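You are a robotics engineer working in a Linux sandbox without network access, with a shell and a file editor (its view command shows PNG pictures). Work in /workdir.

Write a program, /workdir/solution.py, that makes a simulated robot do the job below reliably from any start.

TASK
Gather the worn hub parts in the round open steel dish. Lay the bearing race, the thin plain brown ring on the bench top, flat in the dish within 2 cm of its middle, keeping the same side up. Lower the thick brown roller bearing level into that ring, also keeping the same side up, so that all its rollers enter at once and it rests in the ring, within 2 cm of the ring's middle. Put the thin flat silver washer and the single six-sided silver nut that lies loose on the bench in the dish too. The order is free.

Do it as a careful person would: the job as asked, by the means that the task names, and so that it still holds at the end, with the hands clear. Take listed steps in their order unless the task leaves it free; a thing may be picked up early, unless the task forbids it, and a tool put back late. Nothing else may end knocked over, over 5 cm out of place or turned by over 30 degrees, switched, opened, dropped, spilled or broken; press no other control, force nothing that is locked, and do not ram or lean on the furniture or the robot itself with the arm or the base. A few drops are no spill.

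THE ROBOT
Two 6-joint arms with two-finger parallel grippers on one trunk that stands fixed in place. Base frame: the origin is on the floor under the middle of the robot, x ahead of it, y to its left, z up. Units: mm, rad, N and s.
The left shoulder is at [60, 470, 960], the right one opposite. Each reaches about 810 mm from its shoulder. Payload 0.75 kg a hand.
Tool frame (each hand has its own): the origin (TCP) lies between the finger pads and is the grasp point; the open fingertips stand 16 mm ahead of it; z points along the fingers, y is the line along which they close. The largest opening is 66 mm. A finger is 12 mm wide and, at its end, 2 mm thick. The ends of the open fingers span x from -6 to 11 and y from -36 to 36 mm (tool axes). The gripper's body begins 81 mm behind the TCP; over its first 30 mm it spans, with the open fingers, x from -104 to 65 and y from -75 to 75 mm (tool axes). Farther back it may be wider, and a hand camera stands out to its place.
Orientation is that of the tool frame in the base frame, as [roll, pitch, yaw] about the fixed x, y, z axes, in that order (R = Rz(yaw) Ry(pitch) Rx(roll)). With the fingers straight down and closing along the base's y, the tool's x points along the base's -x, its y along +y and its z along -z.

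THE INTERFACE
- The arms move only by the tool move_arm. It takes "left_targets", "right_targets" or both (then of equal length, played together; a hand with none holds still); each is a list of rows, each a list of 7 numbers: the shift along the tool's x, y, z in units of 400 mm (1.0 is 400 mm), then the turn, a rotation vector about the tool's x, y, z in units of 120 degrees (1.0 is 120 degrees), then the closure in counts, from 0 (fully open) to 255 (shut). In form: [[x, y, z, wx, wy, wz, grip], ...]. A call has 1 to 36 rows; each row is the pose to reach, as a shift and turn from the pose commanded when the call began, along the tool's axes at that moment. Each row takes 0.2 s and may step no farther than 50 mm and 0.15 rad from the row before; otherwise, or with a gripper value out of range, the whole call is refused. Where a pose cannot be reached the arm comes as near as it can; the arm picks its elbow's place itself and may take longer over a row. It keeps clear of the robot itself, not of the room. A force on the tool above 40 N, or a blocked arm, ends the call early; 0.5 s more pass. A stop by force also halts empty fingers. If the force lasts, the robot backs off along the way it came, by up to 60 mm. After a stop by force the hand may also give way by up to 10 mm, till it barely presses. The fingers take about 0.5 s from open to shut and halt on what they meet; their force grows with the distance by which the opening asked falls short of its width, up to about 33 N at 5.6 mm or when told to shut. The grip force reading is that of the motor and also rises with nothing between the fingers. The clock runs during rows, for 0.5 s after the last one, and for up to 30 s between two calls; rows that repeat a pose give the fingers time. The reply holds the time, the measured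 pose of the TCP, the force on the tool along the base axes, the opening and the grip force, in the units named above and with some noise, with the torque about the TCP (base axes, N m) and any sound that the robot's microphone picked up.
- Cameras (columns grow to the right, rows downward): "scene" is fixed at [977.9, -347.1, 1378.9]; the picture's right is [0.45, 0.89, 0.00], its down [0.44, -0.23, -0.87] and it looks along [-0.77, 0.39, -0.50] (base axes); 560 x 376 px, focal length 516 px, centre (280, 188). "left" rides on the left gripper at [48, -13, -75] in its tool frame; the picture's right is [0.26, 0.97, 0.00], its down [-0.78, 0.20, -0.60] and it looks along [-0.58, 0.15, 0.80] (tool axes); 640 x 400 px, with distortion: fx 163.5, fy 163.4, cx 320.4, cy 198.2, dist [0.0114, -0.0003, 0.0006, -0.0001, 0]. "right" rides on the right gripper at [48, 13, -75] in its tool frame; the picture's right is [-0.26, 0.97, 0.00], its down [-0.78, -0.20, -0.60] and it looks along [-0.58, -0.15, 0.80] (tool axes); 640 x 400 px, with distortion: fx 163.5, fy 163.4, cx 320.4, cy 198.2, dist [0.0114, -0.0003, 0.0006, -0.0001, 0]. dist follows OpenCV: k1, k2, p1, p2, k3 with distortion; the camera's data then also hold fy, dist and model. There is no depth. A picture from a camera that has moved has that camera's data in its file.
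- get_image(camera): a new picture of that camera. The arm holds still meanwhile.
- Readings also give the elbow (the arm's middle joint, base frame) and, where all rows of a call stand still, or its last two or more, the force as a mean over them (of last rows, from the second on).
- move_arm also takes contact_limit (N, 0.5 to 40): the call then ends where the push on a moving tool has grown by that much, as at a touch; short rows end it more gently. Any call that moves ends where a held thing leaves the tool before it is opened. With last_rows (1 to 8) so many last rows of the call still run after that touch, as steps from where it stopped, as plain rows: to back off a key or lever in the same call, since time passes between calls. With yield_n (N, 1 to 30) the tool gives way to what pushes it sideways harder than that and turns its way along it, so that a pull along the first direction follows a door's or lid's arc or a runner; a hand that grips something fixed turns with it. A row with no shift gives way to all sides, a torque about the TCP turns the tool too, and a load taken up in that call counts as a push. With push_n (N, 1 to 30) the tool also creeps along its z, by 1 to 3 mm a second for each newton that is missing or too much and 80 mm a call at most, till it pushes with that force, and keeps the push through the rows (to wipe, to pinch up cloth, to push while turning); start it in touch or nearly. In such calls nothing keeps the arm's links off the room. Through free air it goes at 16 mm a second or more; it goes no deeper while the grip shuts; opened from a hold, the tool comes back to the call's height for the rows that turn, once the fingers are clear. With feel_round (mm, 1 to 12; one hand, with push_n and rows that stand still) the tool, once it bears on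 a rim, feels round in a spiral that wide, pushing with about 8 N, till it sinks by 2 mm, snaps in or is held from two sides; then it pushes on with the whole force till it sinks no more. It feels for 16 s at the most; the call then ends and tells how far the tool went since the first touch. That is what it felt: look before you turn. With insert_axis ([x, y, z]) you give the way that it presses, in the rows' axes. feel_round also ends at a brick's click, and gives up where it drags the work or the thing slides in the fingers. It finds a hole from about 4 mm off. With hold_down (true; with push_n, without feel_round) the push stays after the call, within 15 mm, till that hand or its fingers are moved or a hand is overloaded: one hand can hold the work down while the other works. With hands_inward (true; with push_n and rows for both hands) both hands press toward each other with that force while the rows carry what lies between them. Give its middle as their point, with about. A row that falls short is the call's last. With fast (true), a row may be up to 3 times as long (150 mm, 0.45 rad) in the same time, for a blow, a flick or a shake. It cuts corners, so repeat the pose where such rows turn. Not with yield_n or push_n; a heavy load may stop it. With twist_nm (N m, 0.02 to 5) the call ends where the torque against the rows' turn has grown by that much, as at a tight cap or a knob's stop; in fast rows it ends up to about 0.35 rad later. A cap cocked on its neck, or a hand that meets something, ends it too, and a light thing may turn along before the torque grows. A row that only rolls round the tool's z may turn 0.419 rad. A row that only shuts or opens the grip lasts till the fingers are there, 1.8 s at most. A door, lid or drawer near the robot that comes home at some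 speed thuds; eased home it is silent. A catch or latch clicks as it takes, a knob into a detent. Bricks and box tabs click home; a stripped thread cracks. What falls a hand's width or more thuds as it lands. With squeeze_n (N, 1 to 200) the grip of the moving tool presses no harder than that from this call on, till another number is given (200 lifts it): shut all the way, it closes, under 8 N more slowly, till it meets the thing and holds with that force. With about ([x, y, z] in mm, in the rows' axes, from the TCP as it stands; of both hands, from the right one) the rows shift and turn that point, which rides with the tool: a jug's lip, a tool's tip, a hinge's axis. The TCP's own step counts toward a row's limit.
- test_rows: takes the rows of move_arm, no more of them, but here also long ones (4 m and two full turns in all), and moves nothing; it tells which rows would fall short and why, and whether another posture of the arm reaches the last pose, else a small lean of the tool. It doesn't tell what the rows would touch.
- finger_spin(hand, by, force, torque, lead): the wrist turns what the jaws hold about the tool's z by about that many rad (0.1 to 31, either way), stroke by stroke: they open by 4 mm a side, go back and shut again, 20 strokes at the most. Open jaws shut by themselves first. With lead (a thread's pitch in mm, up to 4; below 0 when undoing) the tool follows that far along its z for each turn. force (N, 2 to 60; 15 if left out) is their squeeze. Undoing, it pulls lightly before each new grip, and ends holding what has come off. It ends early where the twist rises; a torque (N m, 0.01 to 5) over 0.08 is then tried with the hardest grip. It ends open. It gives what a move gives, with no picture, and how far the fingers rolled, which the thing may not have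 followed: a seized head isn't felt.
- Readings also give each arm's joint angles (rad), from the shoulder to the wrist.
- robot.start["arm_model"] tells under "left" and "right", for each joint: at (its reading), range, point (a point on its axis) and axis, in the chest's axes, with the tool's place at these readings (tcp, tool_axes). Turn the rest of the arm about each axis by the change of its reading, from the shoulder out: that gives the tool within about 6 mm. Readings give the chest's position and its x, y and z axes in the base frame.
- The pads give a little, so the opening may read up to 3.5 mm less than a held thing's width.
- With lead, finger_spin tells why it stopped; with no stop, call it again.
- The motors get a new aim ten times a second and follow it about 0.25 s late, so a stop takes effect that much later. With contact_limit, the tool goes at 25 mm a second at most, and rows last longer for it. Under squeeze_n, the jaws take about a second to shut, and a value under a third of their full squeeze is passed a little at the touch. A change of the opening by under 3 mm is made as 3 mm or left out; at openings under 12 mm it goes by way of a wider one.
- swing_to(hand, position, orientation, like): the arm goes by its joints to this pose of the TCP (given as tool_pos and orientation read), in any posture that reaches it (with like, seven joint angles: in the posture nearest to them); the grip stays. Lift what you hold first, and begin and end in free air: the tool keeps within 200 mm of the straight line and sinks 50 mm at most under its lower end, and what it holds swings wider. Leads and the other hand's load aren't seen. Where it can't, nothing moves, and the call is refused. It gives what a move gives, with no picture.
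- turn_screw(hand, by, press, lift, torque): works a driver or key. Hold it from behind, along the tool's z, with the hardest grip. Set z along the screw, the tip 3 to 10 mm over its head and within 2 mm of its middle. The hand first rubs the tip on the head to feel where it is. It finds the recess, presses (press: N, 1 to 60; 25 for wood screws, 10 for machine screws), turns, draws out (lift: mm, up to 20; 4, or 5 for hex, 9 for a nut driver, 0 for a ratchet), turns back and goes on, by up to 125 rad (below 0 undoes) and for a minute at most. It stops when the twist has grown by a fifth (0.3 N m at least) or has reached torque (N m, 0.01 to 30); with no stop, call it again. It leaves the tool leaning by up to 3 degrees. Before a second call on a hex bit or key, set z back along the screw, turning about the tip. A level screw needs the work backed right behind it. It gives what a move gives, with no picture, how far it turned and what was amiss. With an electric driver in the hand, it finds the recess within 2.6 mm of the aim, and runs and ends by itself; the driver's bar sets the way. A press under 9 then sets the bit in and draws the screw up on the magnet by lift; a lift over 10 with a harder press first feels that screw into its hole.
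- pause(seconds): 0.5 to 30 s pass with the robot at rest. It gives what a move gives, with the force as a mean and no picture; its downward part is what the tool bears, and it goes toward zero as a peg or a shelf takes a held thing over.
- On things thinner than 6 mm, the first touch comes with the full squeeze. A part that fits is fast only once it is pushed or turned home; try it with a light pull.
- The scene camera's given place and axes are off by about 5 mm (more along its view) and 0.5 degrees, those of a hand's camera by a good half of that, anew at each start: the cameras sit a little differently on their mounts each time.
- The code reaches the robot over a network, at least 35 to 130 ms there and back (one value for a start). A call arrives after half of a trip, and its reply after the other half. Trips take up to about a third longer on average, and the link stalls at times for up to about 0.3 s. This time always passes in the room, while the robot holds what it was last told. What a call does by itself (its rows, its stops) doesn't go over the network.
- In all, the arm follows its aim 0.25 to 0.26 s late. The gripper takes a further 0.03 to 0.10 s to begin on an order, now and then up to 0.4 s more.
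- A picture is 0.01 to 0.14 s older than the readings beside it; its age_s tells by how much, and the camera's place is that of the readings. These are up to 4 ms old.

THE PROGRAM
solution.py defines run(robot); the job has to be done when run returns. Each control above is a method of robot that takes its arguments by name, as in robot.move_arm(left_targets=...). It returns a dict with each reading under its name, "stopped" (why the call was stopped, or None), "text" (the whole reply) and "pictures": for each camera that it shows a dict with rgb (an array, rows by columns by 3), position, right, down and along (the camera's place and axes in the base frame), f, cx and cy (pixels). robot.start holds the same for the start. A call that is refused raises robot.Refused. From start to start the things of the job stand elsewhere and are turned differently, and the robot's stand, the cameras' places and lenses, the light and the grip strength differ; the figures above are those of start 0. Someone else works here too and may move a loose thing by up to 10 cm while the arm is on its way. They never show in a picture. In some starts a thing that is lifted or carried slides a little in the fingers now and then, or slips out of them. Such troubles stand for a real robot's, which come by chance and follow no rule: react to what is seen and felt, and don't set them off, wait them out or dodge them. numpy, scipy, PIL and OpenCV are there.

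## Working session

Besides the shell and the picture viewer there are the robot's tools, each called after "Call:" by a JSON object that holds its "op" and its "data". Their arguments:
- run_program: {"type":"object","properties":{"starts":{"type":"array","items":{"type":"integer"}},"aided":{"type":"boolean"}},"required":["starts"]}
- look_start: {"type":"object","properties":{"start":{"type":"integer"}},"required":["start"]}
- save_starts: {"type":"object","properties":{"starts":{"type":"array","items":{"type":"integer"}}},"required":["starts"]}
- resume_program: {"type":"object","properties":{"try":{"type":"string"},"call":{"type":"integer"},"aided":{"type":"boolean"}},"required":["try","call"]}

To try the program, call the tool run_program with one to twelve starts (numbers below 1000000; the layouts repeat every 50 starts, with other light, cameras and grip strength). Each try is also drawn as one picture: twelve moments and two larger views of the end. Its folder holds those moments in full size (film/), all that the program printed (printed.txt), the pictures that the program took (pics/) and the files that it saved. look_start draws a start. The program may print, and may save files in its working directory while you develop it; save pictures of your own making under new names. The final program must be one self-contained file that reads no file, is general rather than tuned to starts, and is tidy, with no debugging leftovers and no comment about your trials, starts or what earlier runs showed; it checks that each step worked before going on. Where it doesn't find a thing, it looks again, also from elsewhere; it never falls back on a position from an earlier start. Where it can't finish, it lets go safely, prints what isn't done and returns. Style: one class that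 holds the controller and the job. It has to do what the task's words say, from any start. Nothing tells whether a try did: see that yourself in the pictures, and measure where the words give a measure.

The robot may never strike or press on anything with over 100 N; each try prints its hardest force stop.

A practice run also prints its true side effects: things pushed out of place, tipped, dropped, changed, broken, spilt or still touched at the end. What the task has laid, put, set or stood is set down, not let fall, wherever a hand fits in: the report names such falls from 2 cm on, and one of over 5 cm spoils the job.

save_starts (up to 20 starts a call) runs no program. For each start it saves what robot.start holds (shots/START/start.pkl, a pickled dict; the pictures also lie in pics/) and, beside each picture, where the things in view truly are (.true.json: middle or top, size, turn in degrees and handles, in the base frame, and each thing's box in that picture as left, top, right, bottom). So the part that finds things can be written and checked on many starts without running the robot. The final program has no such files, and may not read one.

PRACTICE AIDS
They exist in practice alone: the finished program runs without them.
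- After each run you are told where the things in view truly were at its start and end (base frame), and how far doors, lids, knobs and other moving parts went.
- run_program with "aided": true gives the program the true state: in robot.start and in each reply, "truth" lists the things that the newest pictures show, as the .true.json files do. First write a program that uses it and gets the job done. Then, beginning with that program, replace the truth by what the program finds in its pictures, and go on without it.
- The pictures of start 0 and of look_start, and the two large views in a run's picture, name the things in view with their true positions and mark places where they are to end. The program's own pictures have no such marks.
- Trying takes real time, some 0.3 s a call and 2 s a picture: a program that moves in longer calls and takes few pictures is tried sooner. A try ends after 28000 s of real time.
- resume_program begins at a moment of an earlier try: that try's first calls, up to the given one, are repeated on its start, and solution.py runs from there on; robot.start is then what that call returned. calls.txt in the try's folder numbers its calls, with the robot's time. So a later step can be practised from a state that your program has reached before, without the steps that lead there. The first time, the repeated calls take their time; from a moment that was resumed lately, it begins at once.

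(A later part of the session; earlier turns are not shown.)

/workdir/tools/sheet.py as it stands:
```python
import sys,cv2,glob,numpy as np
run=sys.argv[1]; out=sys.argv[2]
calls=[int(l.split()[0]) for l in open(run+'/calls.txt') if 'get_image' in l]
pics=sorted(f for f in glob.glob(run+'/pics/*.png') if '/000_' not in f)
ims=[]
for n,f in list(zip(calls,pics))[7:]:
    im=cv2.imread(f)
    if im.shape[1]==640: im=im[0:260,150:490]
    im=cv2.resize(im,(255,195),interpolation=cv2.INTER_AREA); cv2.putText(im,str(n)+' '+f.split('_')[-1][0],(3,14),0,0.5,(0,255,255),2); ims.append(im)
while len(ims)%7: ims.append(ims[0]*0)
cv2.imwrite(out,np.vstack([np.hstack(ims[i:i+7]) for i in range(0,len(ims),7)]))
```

View /tmp/s44.png

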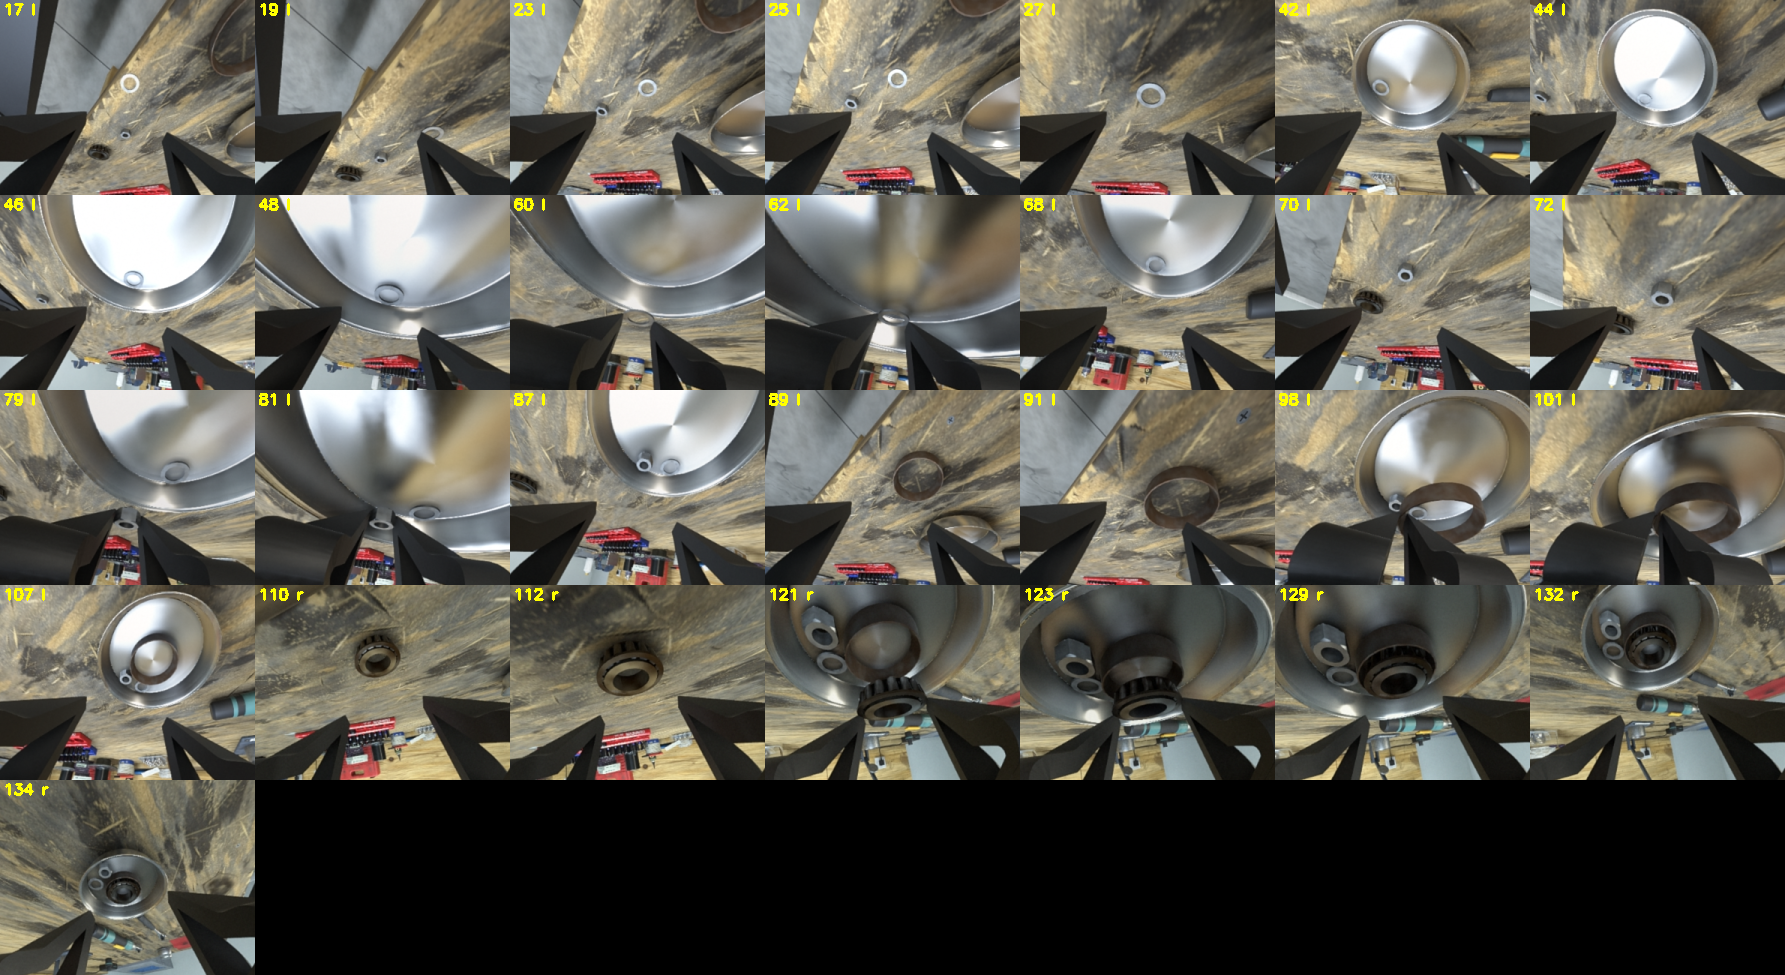

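View /tmp/s49.png

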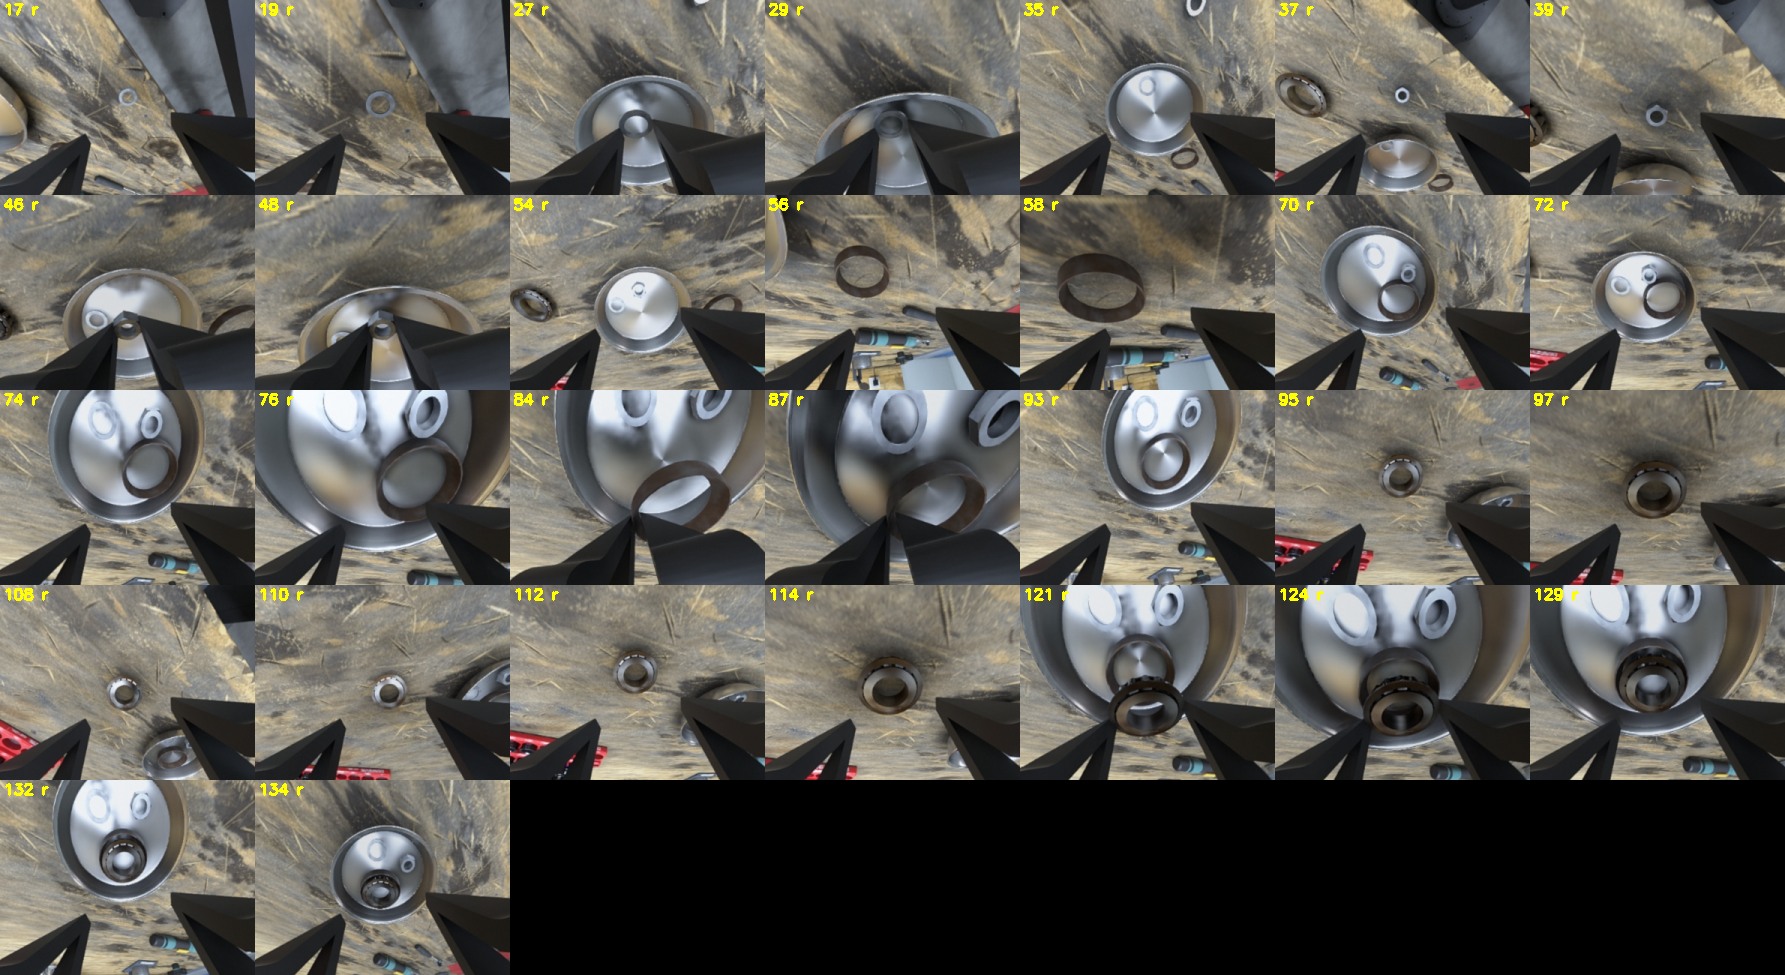

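View /tmp/s42.png

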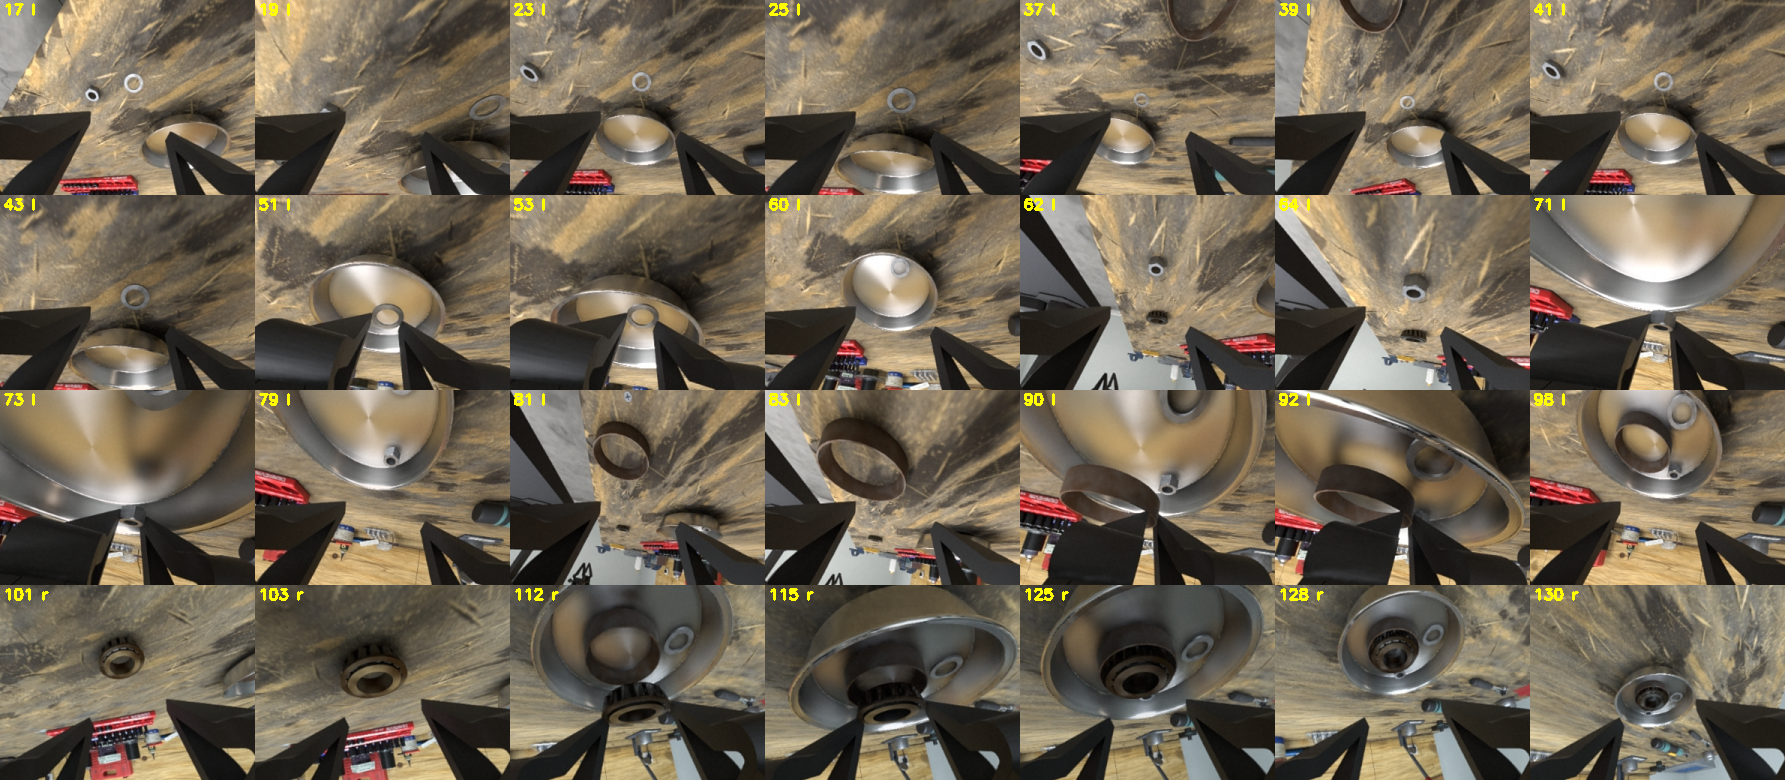

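View /tmp/s45.png

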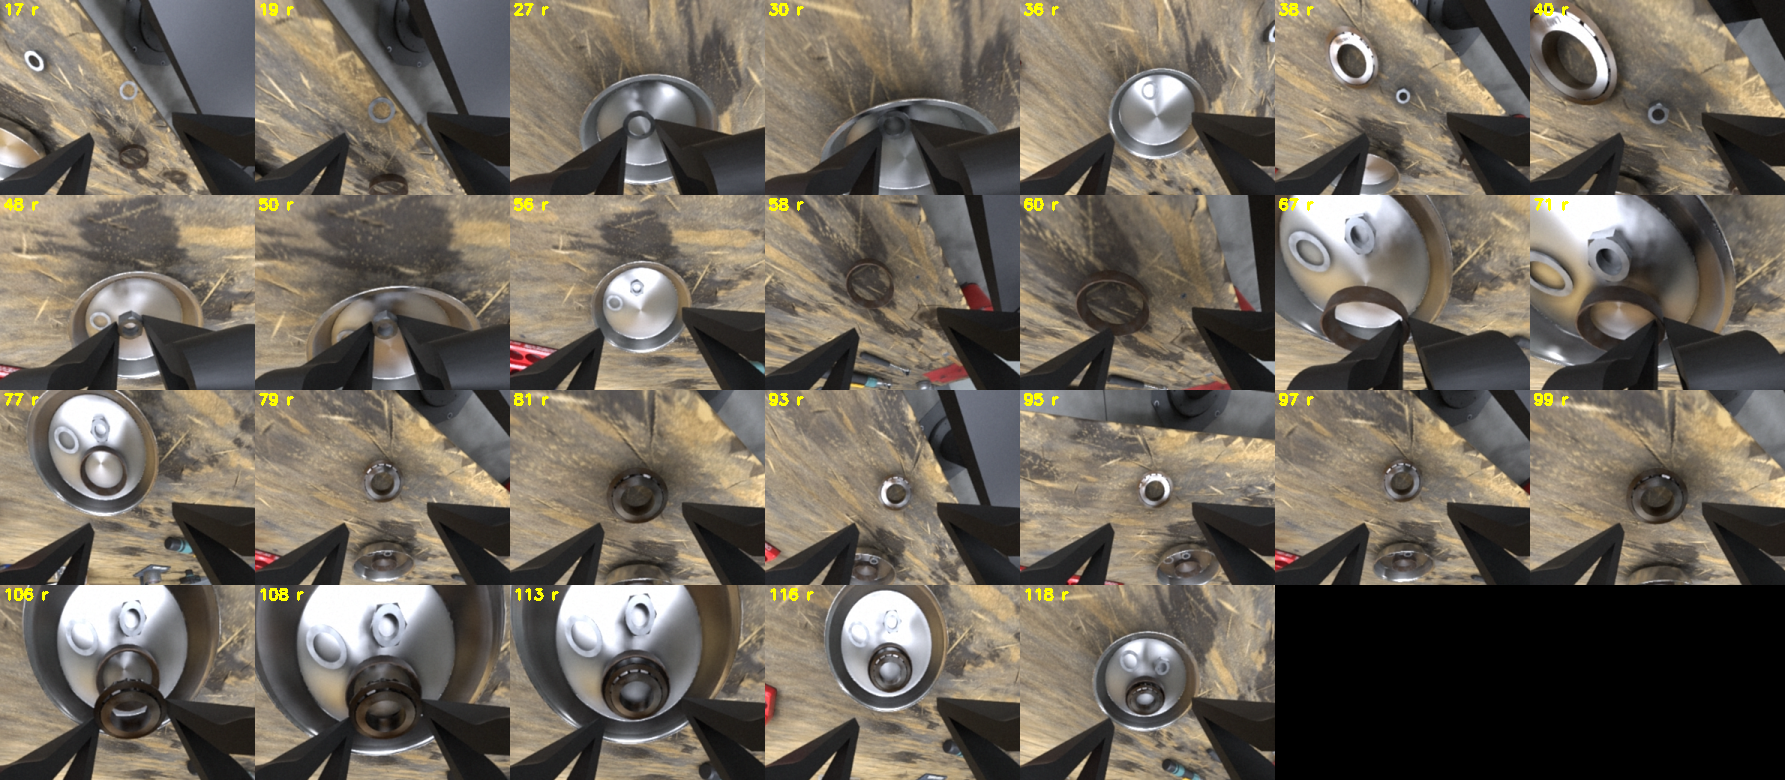

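View /tmp/s46.png

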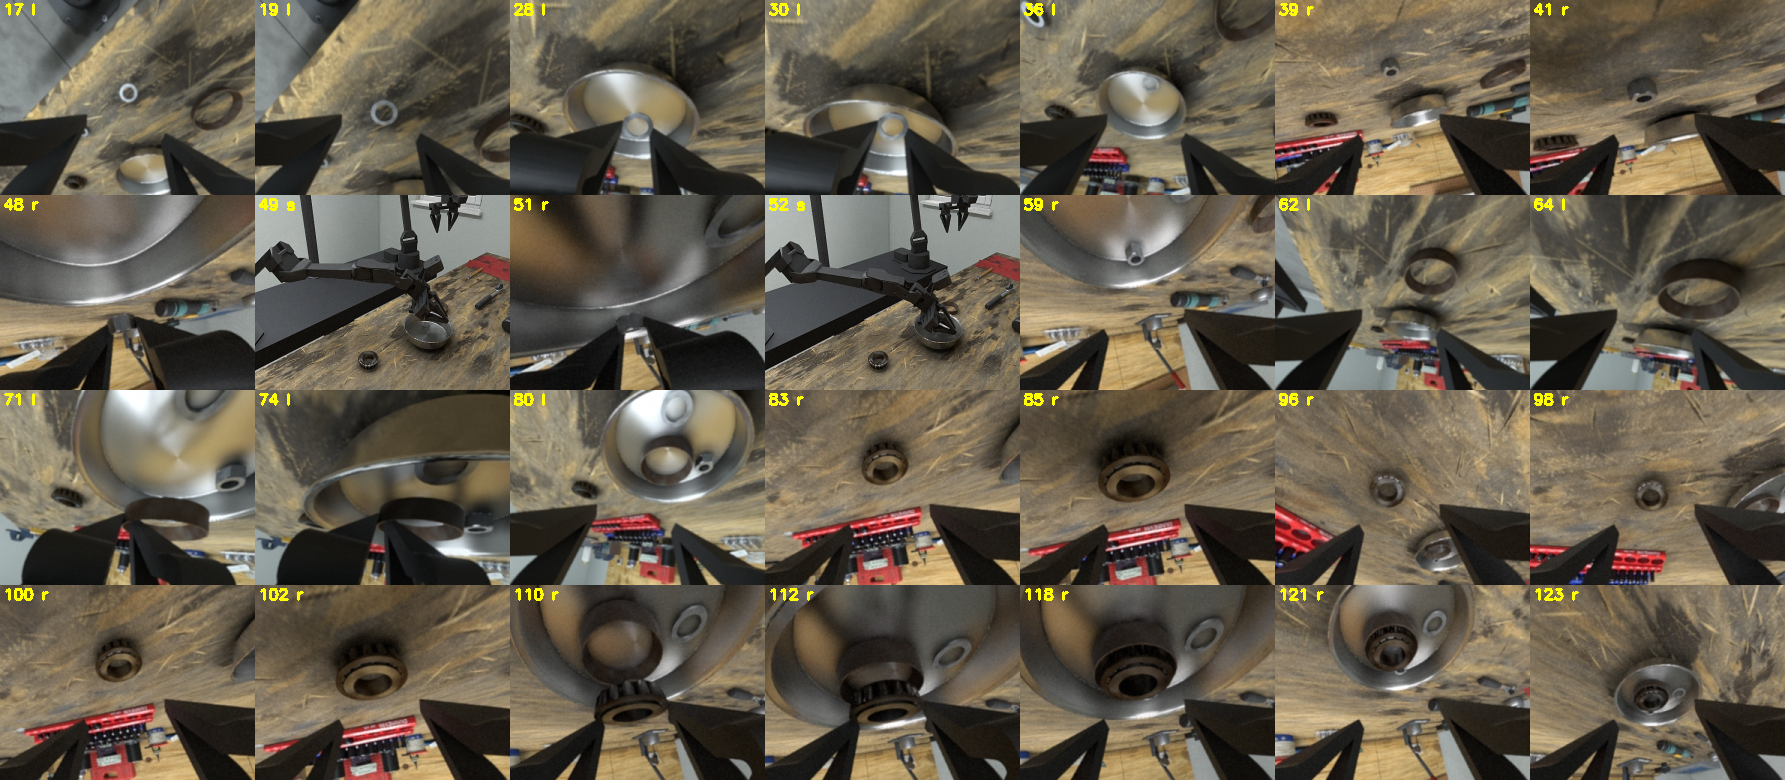

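View /tmp/s47.png

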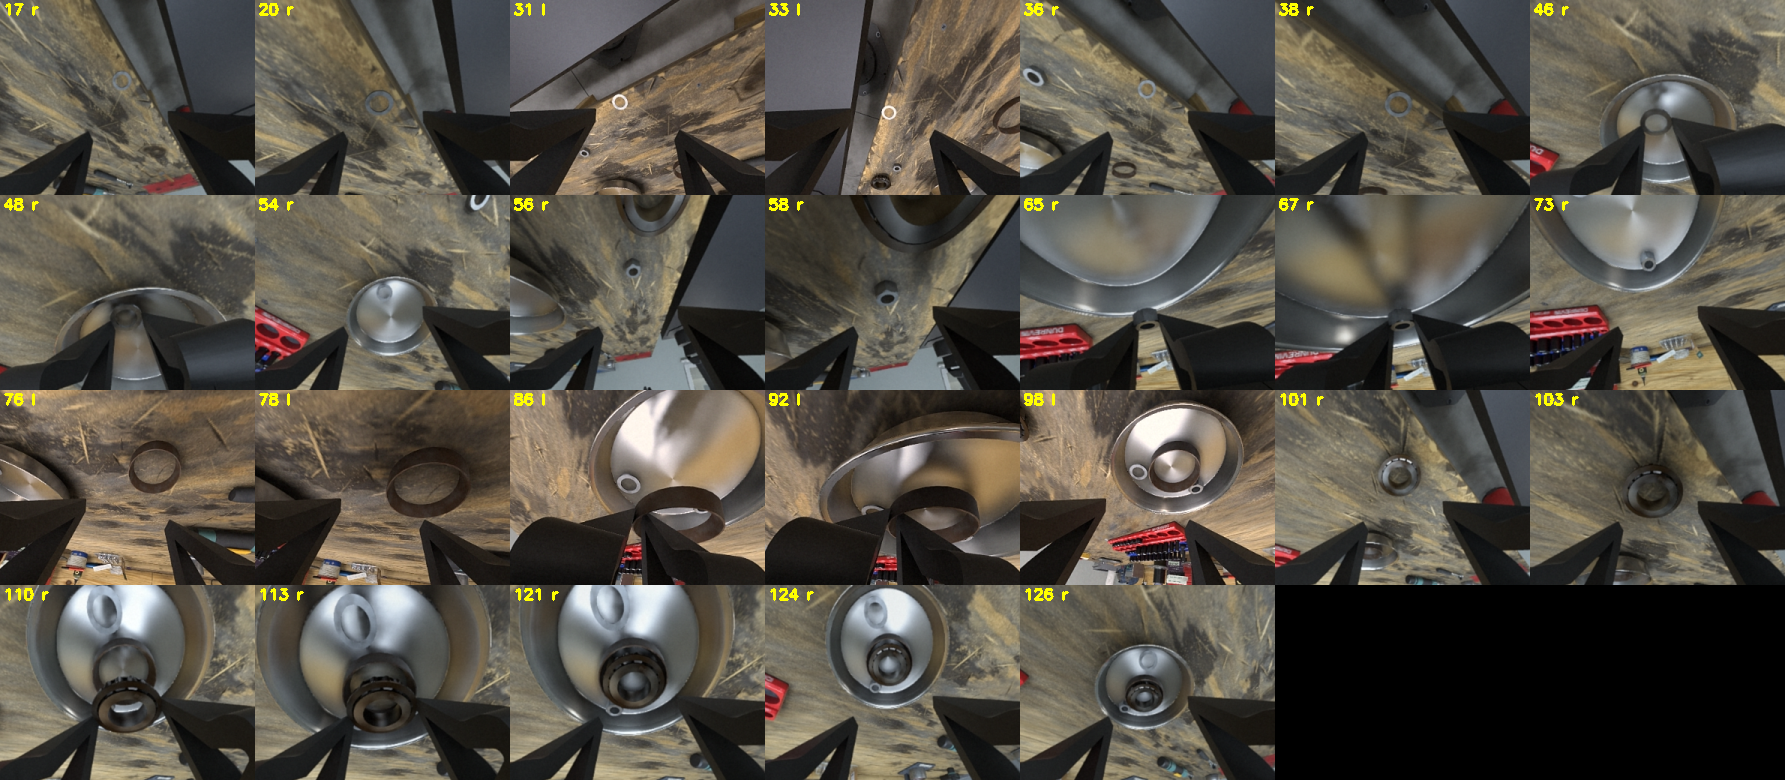

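View /tmp/s519.png

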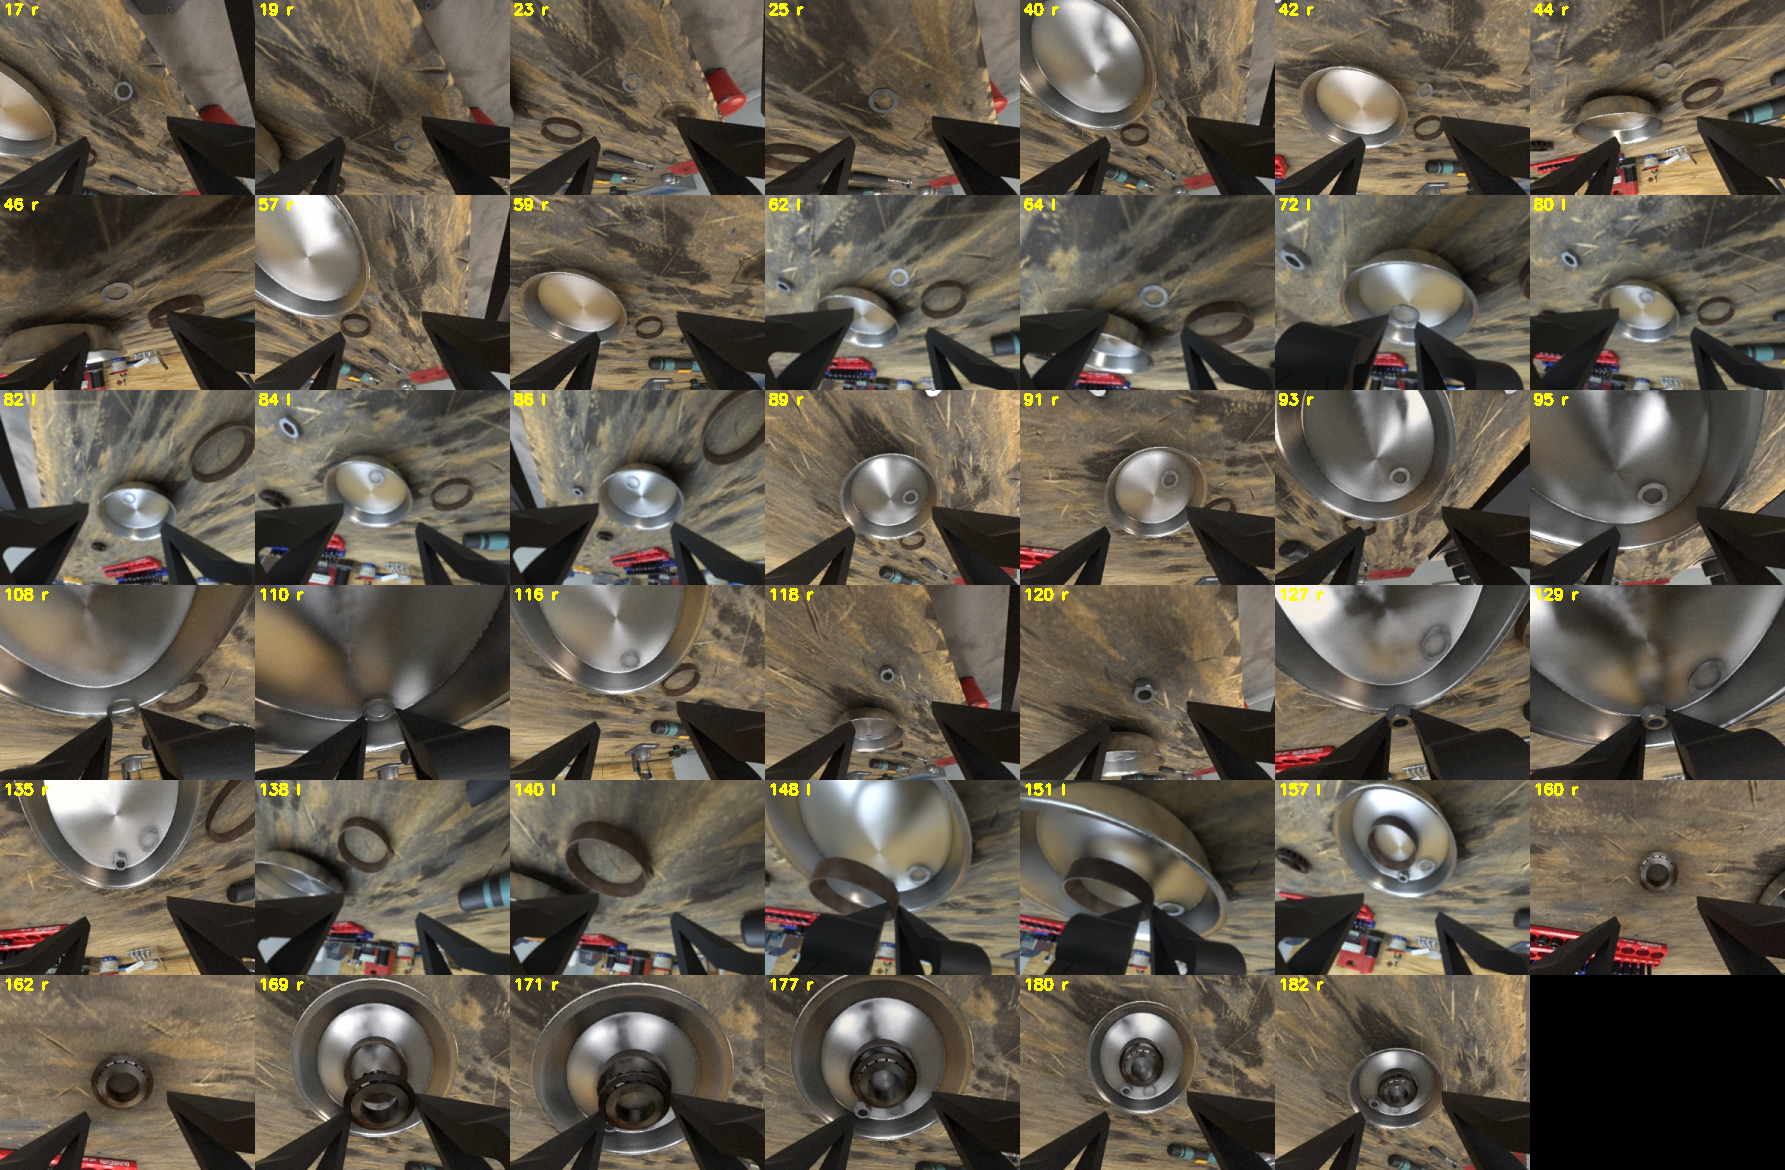

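View /tmp/s526.png

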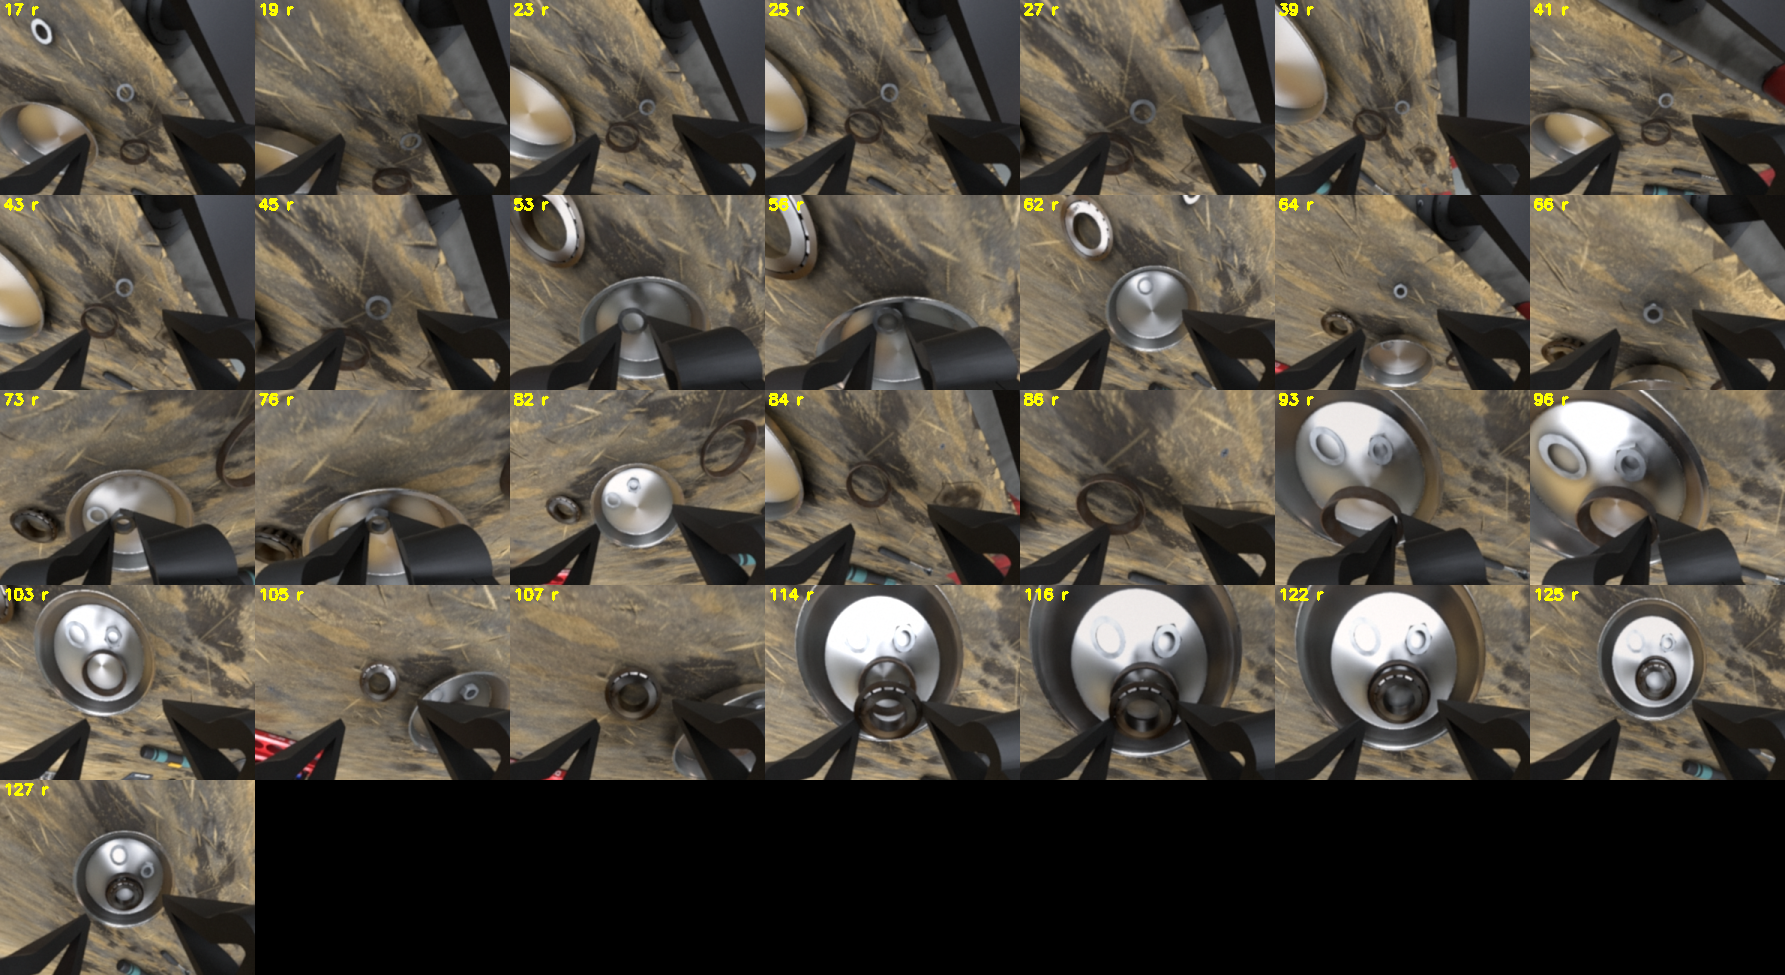

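```bash
cd /workdir && for d in runs/06[345]_start*; do echo "$d calls=$(wc -l < $d/calls.txt) pics=$(grep -c get_image $d/calls.txt) $(cmp -s $d/solution.py solution.py && echo same-file) $(cat $d/printed.txt)"; done; grep -n -E "open\(|pickle|truth|imwrite|np\.(save|load)|import " solution.py; grep -n "#" solution.py | head -40; sed -n 1,22p solution.py
```

```text
runs/063_start501 calls=100 pics=29 same-file All parts are in the dish.
runs/063_start504 calls=108 pics=29 same-file All parts are in the dish.
runs/063_start510 calls=107 pics=29 same-file All parts are in the dish.
runs/063_start519 calls=183 pics=48 same-file All parts are in the dish.
runs/063_start526 calls=128 pics=36 same-file All parts are in the dish.
runs/063_start535 calls=102 pics=29 same-file All parts are in the dish.
runs/063_start541 calls=104 pics=29 same-file All parts are in the dish.
runs/063_start580 calls=106 pics=30 same-file All parts are in the dish.
runs/064_start42 calls=131 pics=35 same-file All parts are in the dish.
runs/064_start43 calls=103 pics=29 same-file All parts are in the dish.
runs/064_start44 calls=135 pics=36 same-file All parts are in the dish.
runs/064_start45 calls=119 pics=33 same-file All parts are in the dish.
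runs/064_start46 calls=124 pics=35 same-file All parts are in the dish.
runs/064_start47 calls=127 pics=33 same-file All parts are in the dish.
runs/064_start48 calls=104 pics=29 same-file All parts are in the dish.
runs/064_start49 calls=135 pics=37 same-file All parts are in the dish.
runs/065_start631 calls=107 pics=32 same-file All parts are in the dish.
runs/065_start737 calls=106 pics=31 same-file All parts are in the dish.
runs/065_start862 calls=100 pics=29 same-file All parts are in the dish.
runs/065_start923 calls=99 pics=29 same-file All parts are in the dish.
2:from collections import Counter, namedtuple
3:from itertools import combinations
4:from types import SimpleNamespace
6:import cv2
7:import numpy as np
8:from scipy.ndimage import map_coordinates
9:from scipy.optimize import minimize
10:from scipy.spatial.transform import Rotation
18:# Arm: the joints that move, and by how much each trails its aim (rad) when it turns up or down.
25:# Outline of a finger as (x, distance out from its pad, z) in the tool frame.
34:# Each thing's size and its round edges as (radius, height, +1 if more silvery outside, slant of
35:# the face beside it). For the parts also the grip: the openings before and after it, the widths
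36:# that show a hold, the heights of fingertips and contact, and where the middle lies sideways.
583:    # ---- moving ----
719:    # ---- seeing ----
995:    # ---- planning ----
1080:    # ---- handling ----
"""Gather the bearing race, the roller bearing, the washer and the nut in the steel dish."""
from collections import Counter, namedtuple
from itertools import combinations
from types import SimpleNamespace

import cv2
import numpy as np
from scipy.ndimage import map_coordinates
from scipy.optimize import minimize
from scipy.spatial.transform import Rotation

HANDS = ("right", "left")
SIDE = {"right": -1, "left": 1}
UP = np.array([0.0, 0.0, 1.0])
BENCH = 900.0
MAP_CORNER, MAP_SHAPE = np.array([200.0, -600.0]), (520, 1200)

# Arm: the joints that move, and by how much each trails its aim (rad) when it turns up or down.
JOINTS = [0, 1, 3, 4, 5, 6]
LAGS = 1e-3 * np.array([[-2.5, -1.0, -8.5, -2.0, -2.5, -3.0], [2.5, 10.0, 9.5, 3.0, 4.5, 2.0]])
LAGS_PER_MM_OF_REACH = 1e-5 * np.array([[0, 2.1, 1.5, 0, 0, 0], [0, 7.1, 1.1, 0, 0, 0]])
MOST_ROLLS = np.array([1.75, 2.8])
```

```bash
cd /workdir && for d in 065_start631 065_start737 063_start580; do python3 tools/sheet.py runs/$d /tmp/$d.png; done; python3 -c "
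import cv2,numpy as np
im=np.vstack([cv2.imread('/tmp/%s.png'%d) for d in ('065_start631','065_start737','063_start580')])
cv2.imwrite('/tmp/o.png',cv2.resize(im,None,fx=0.75,fy=0.75,interpolation=cv2.INTER_AREA))"
```

```text
(no output)
```

View /tmp/o.png

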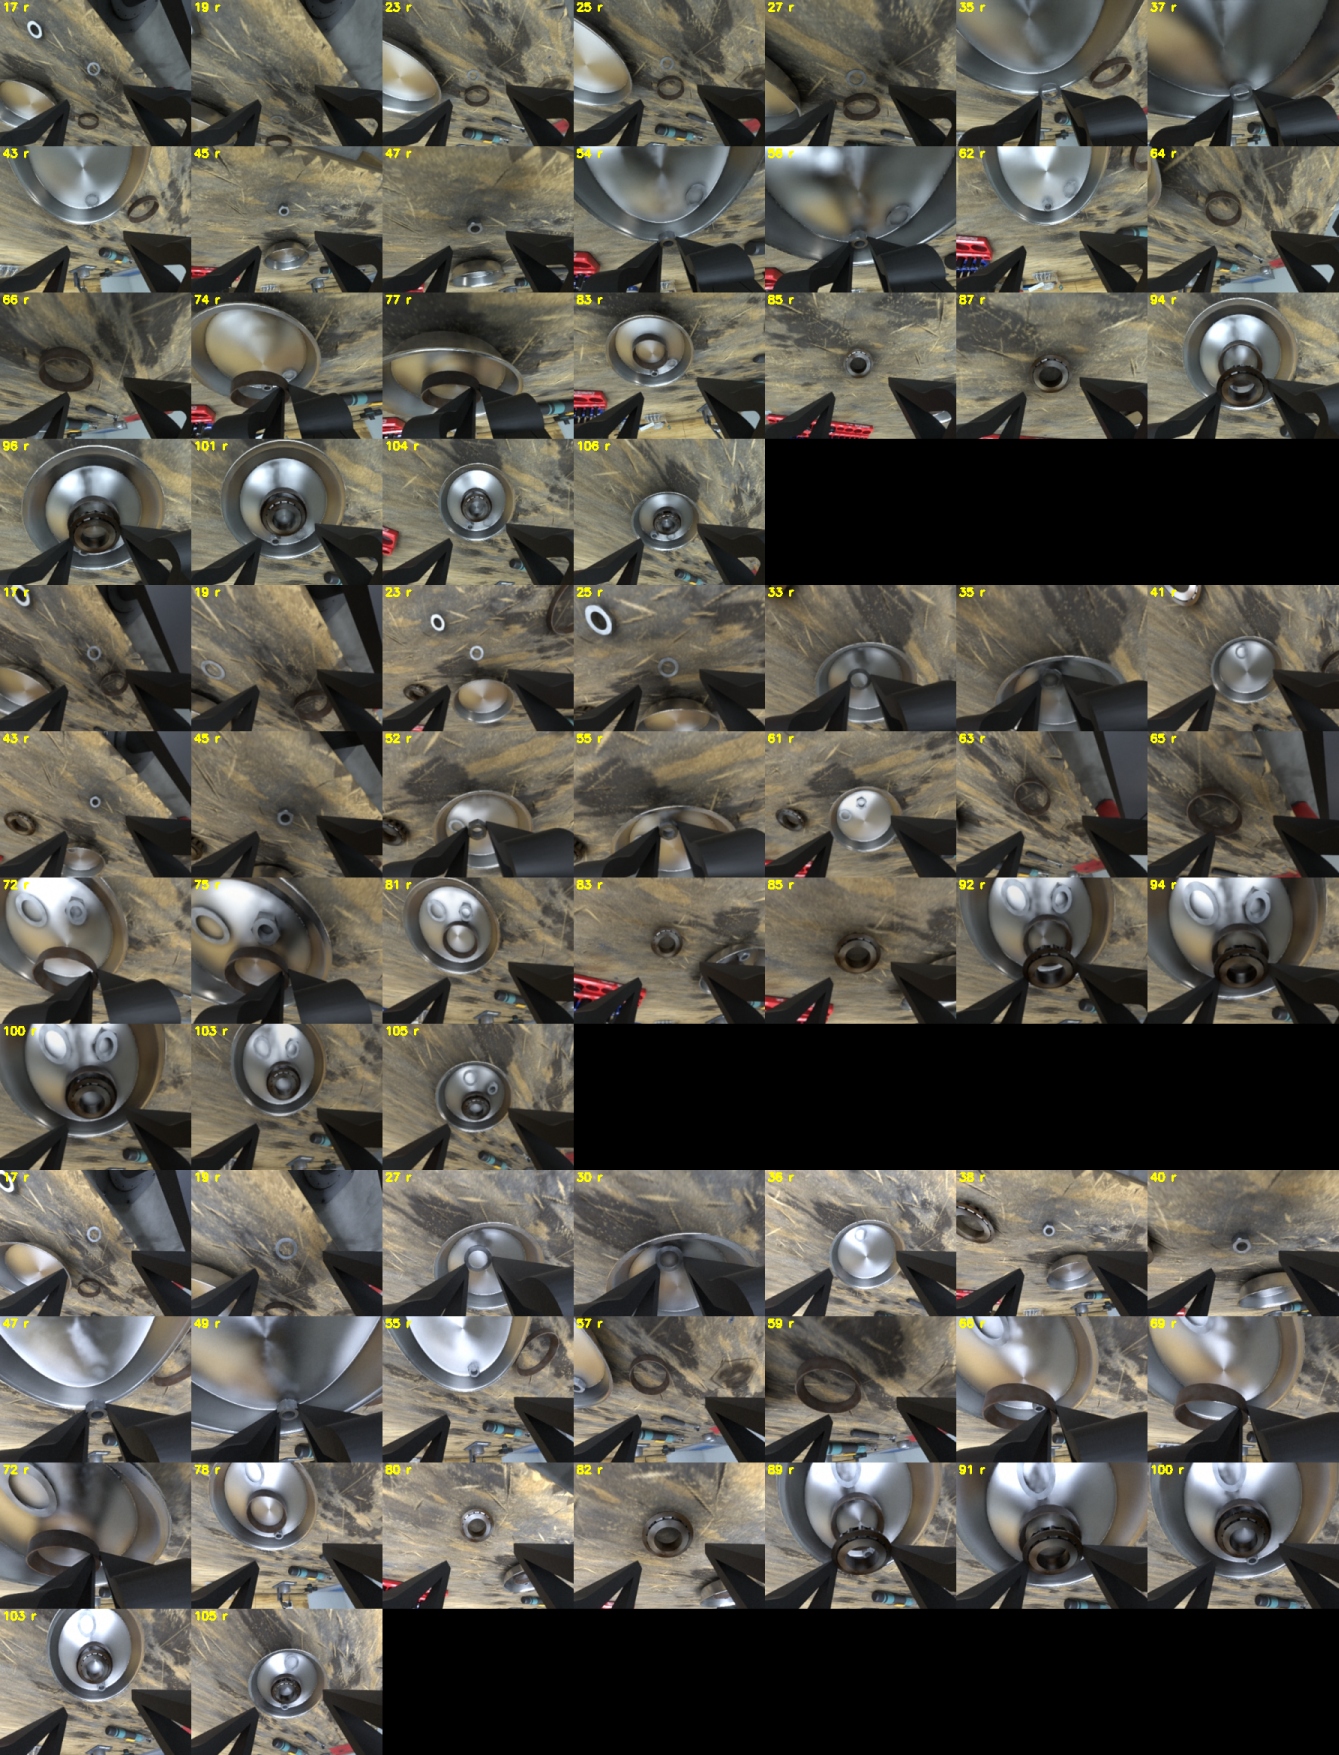

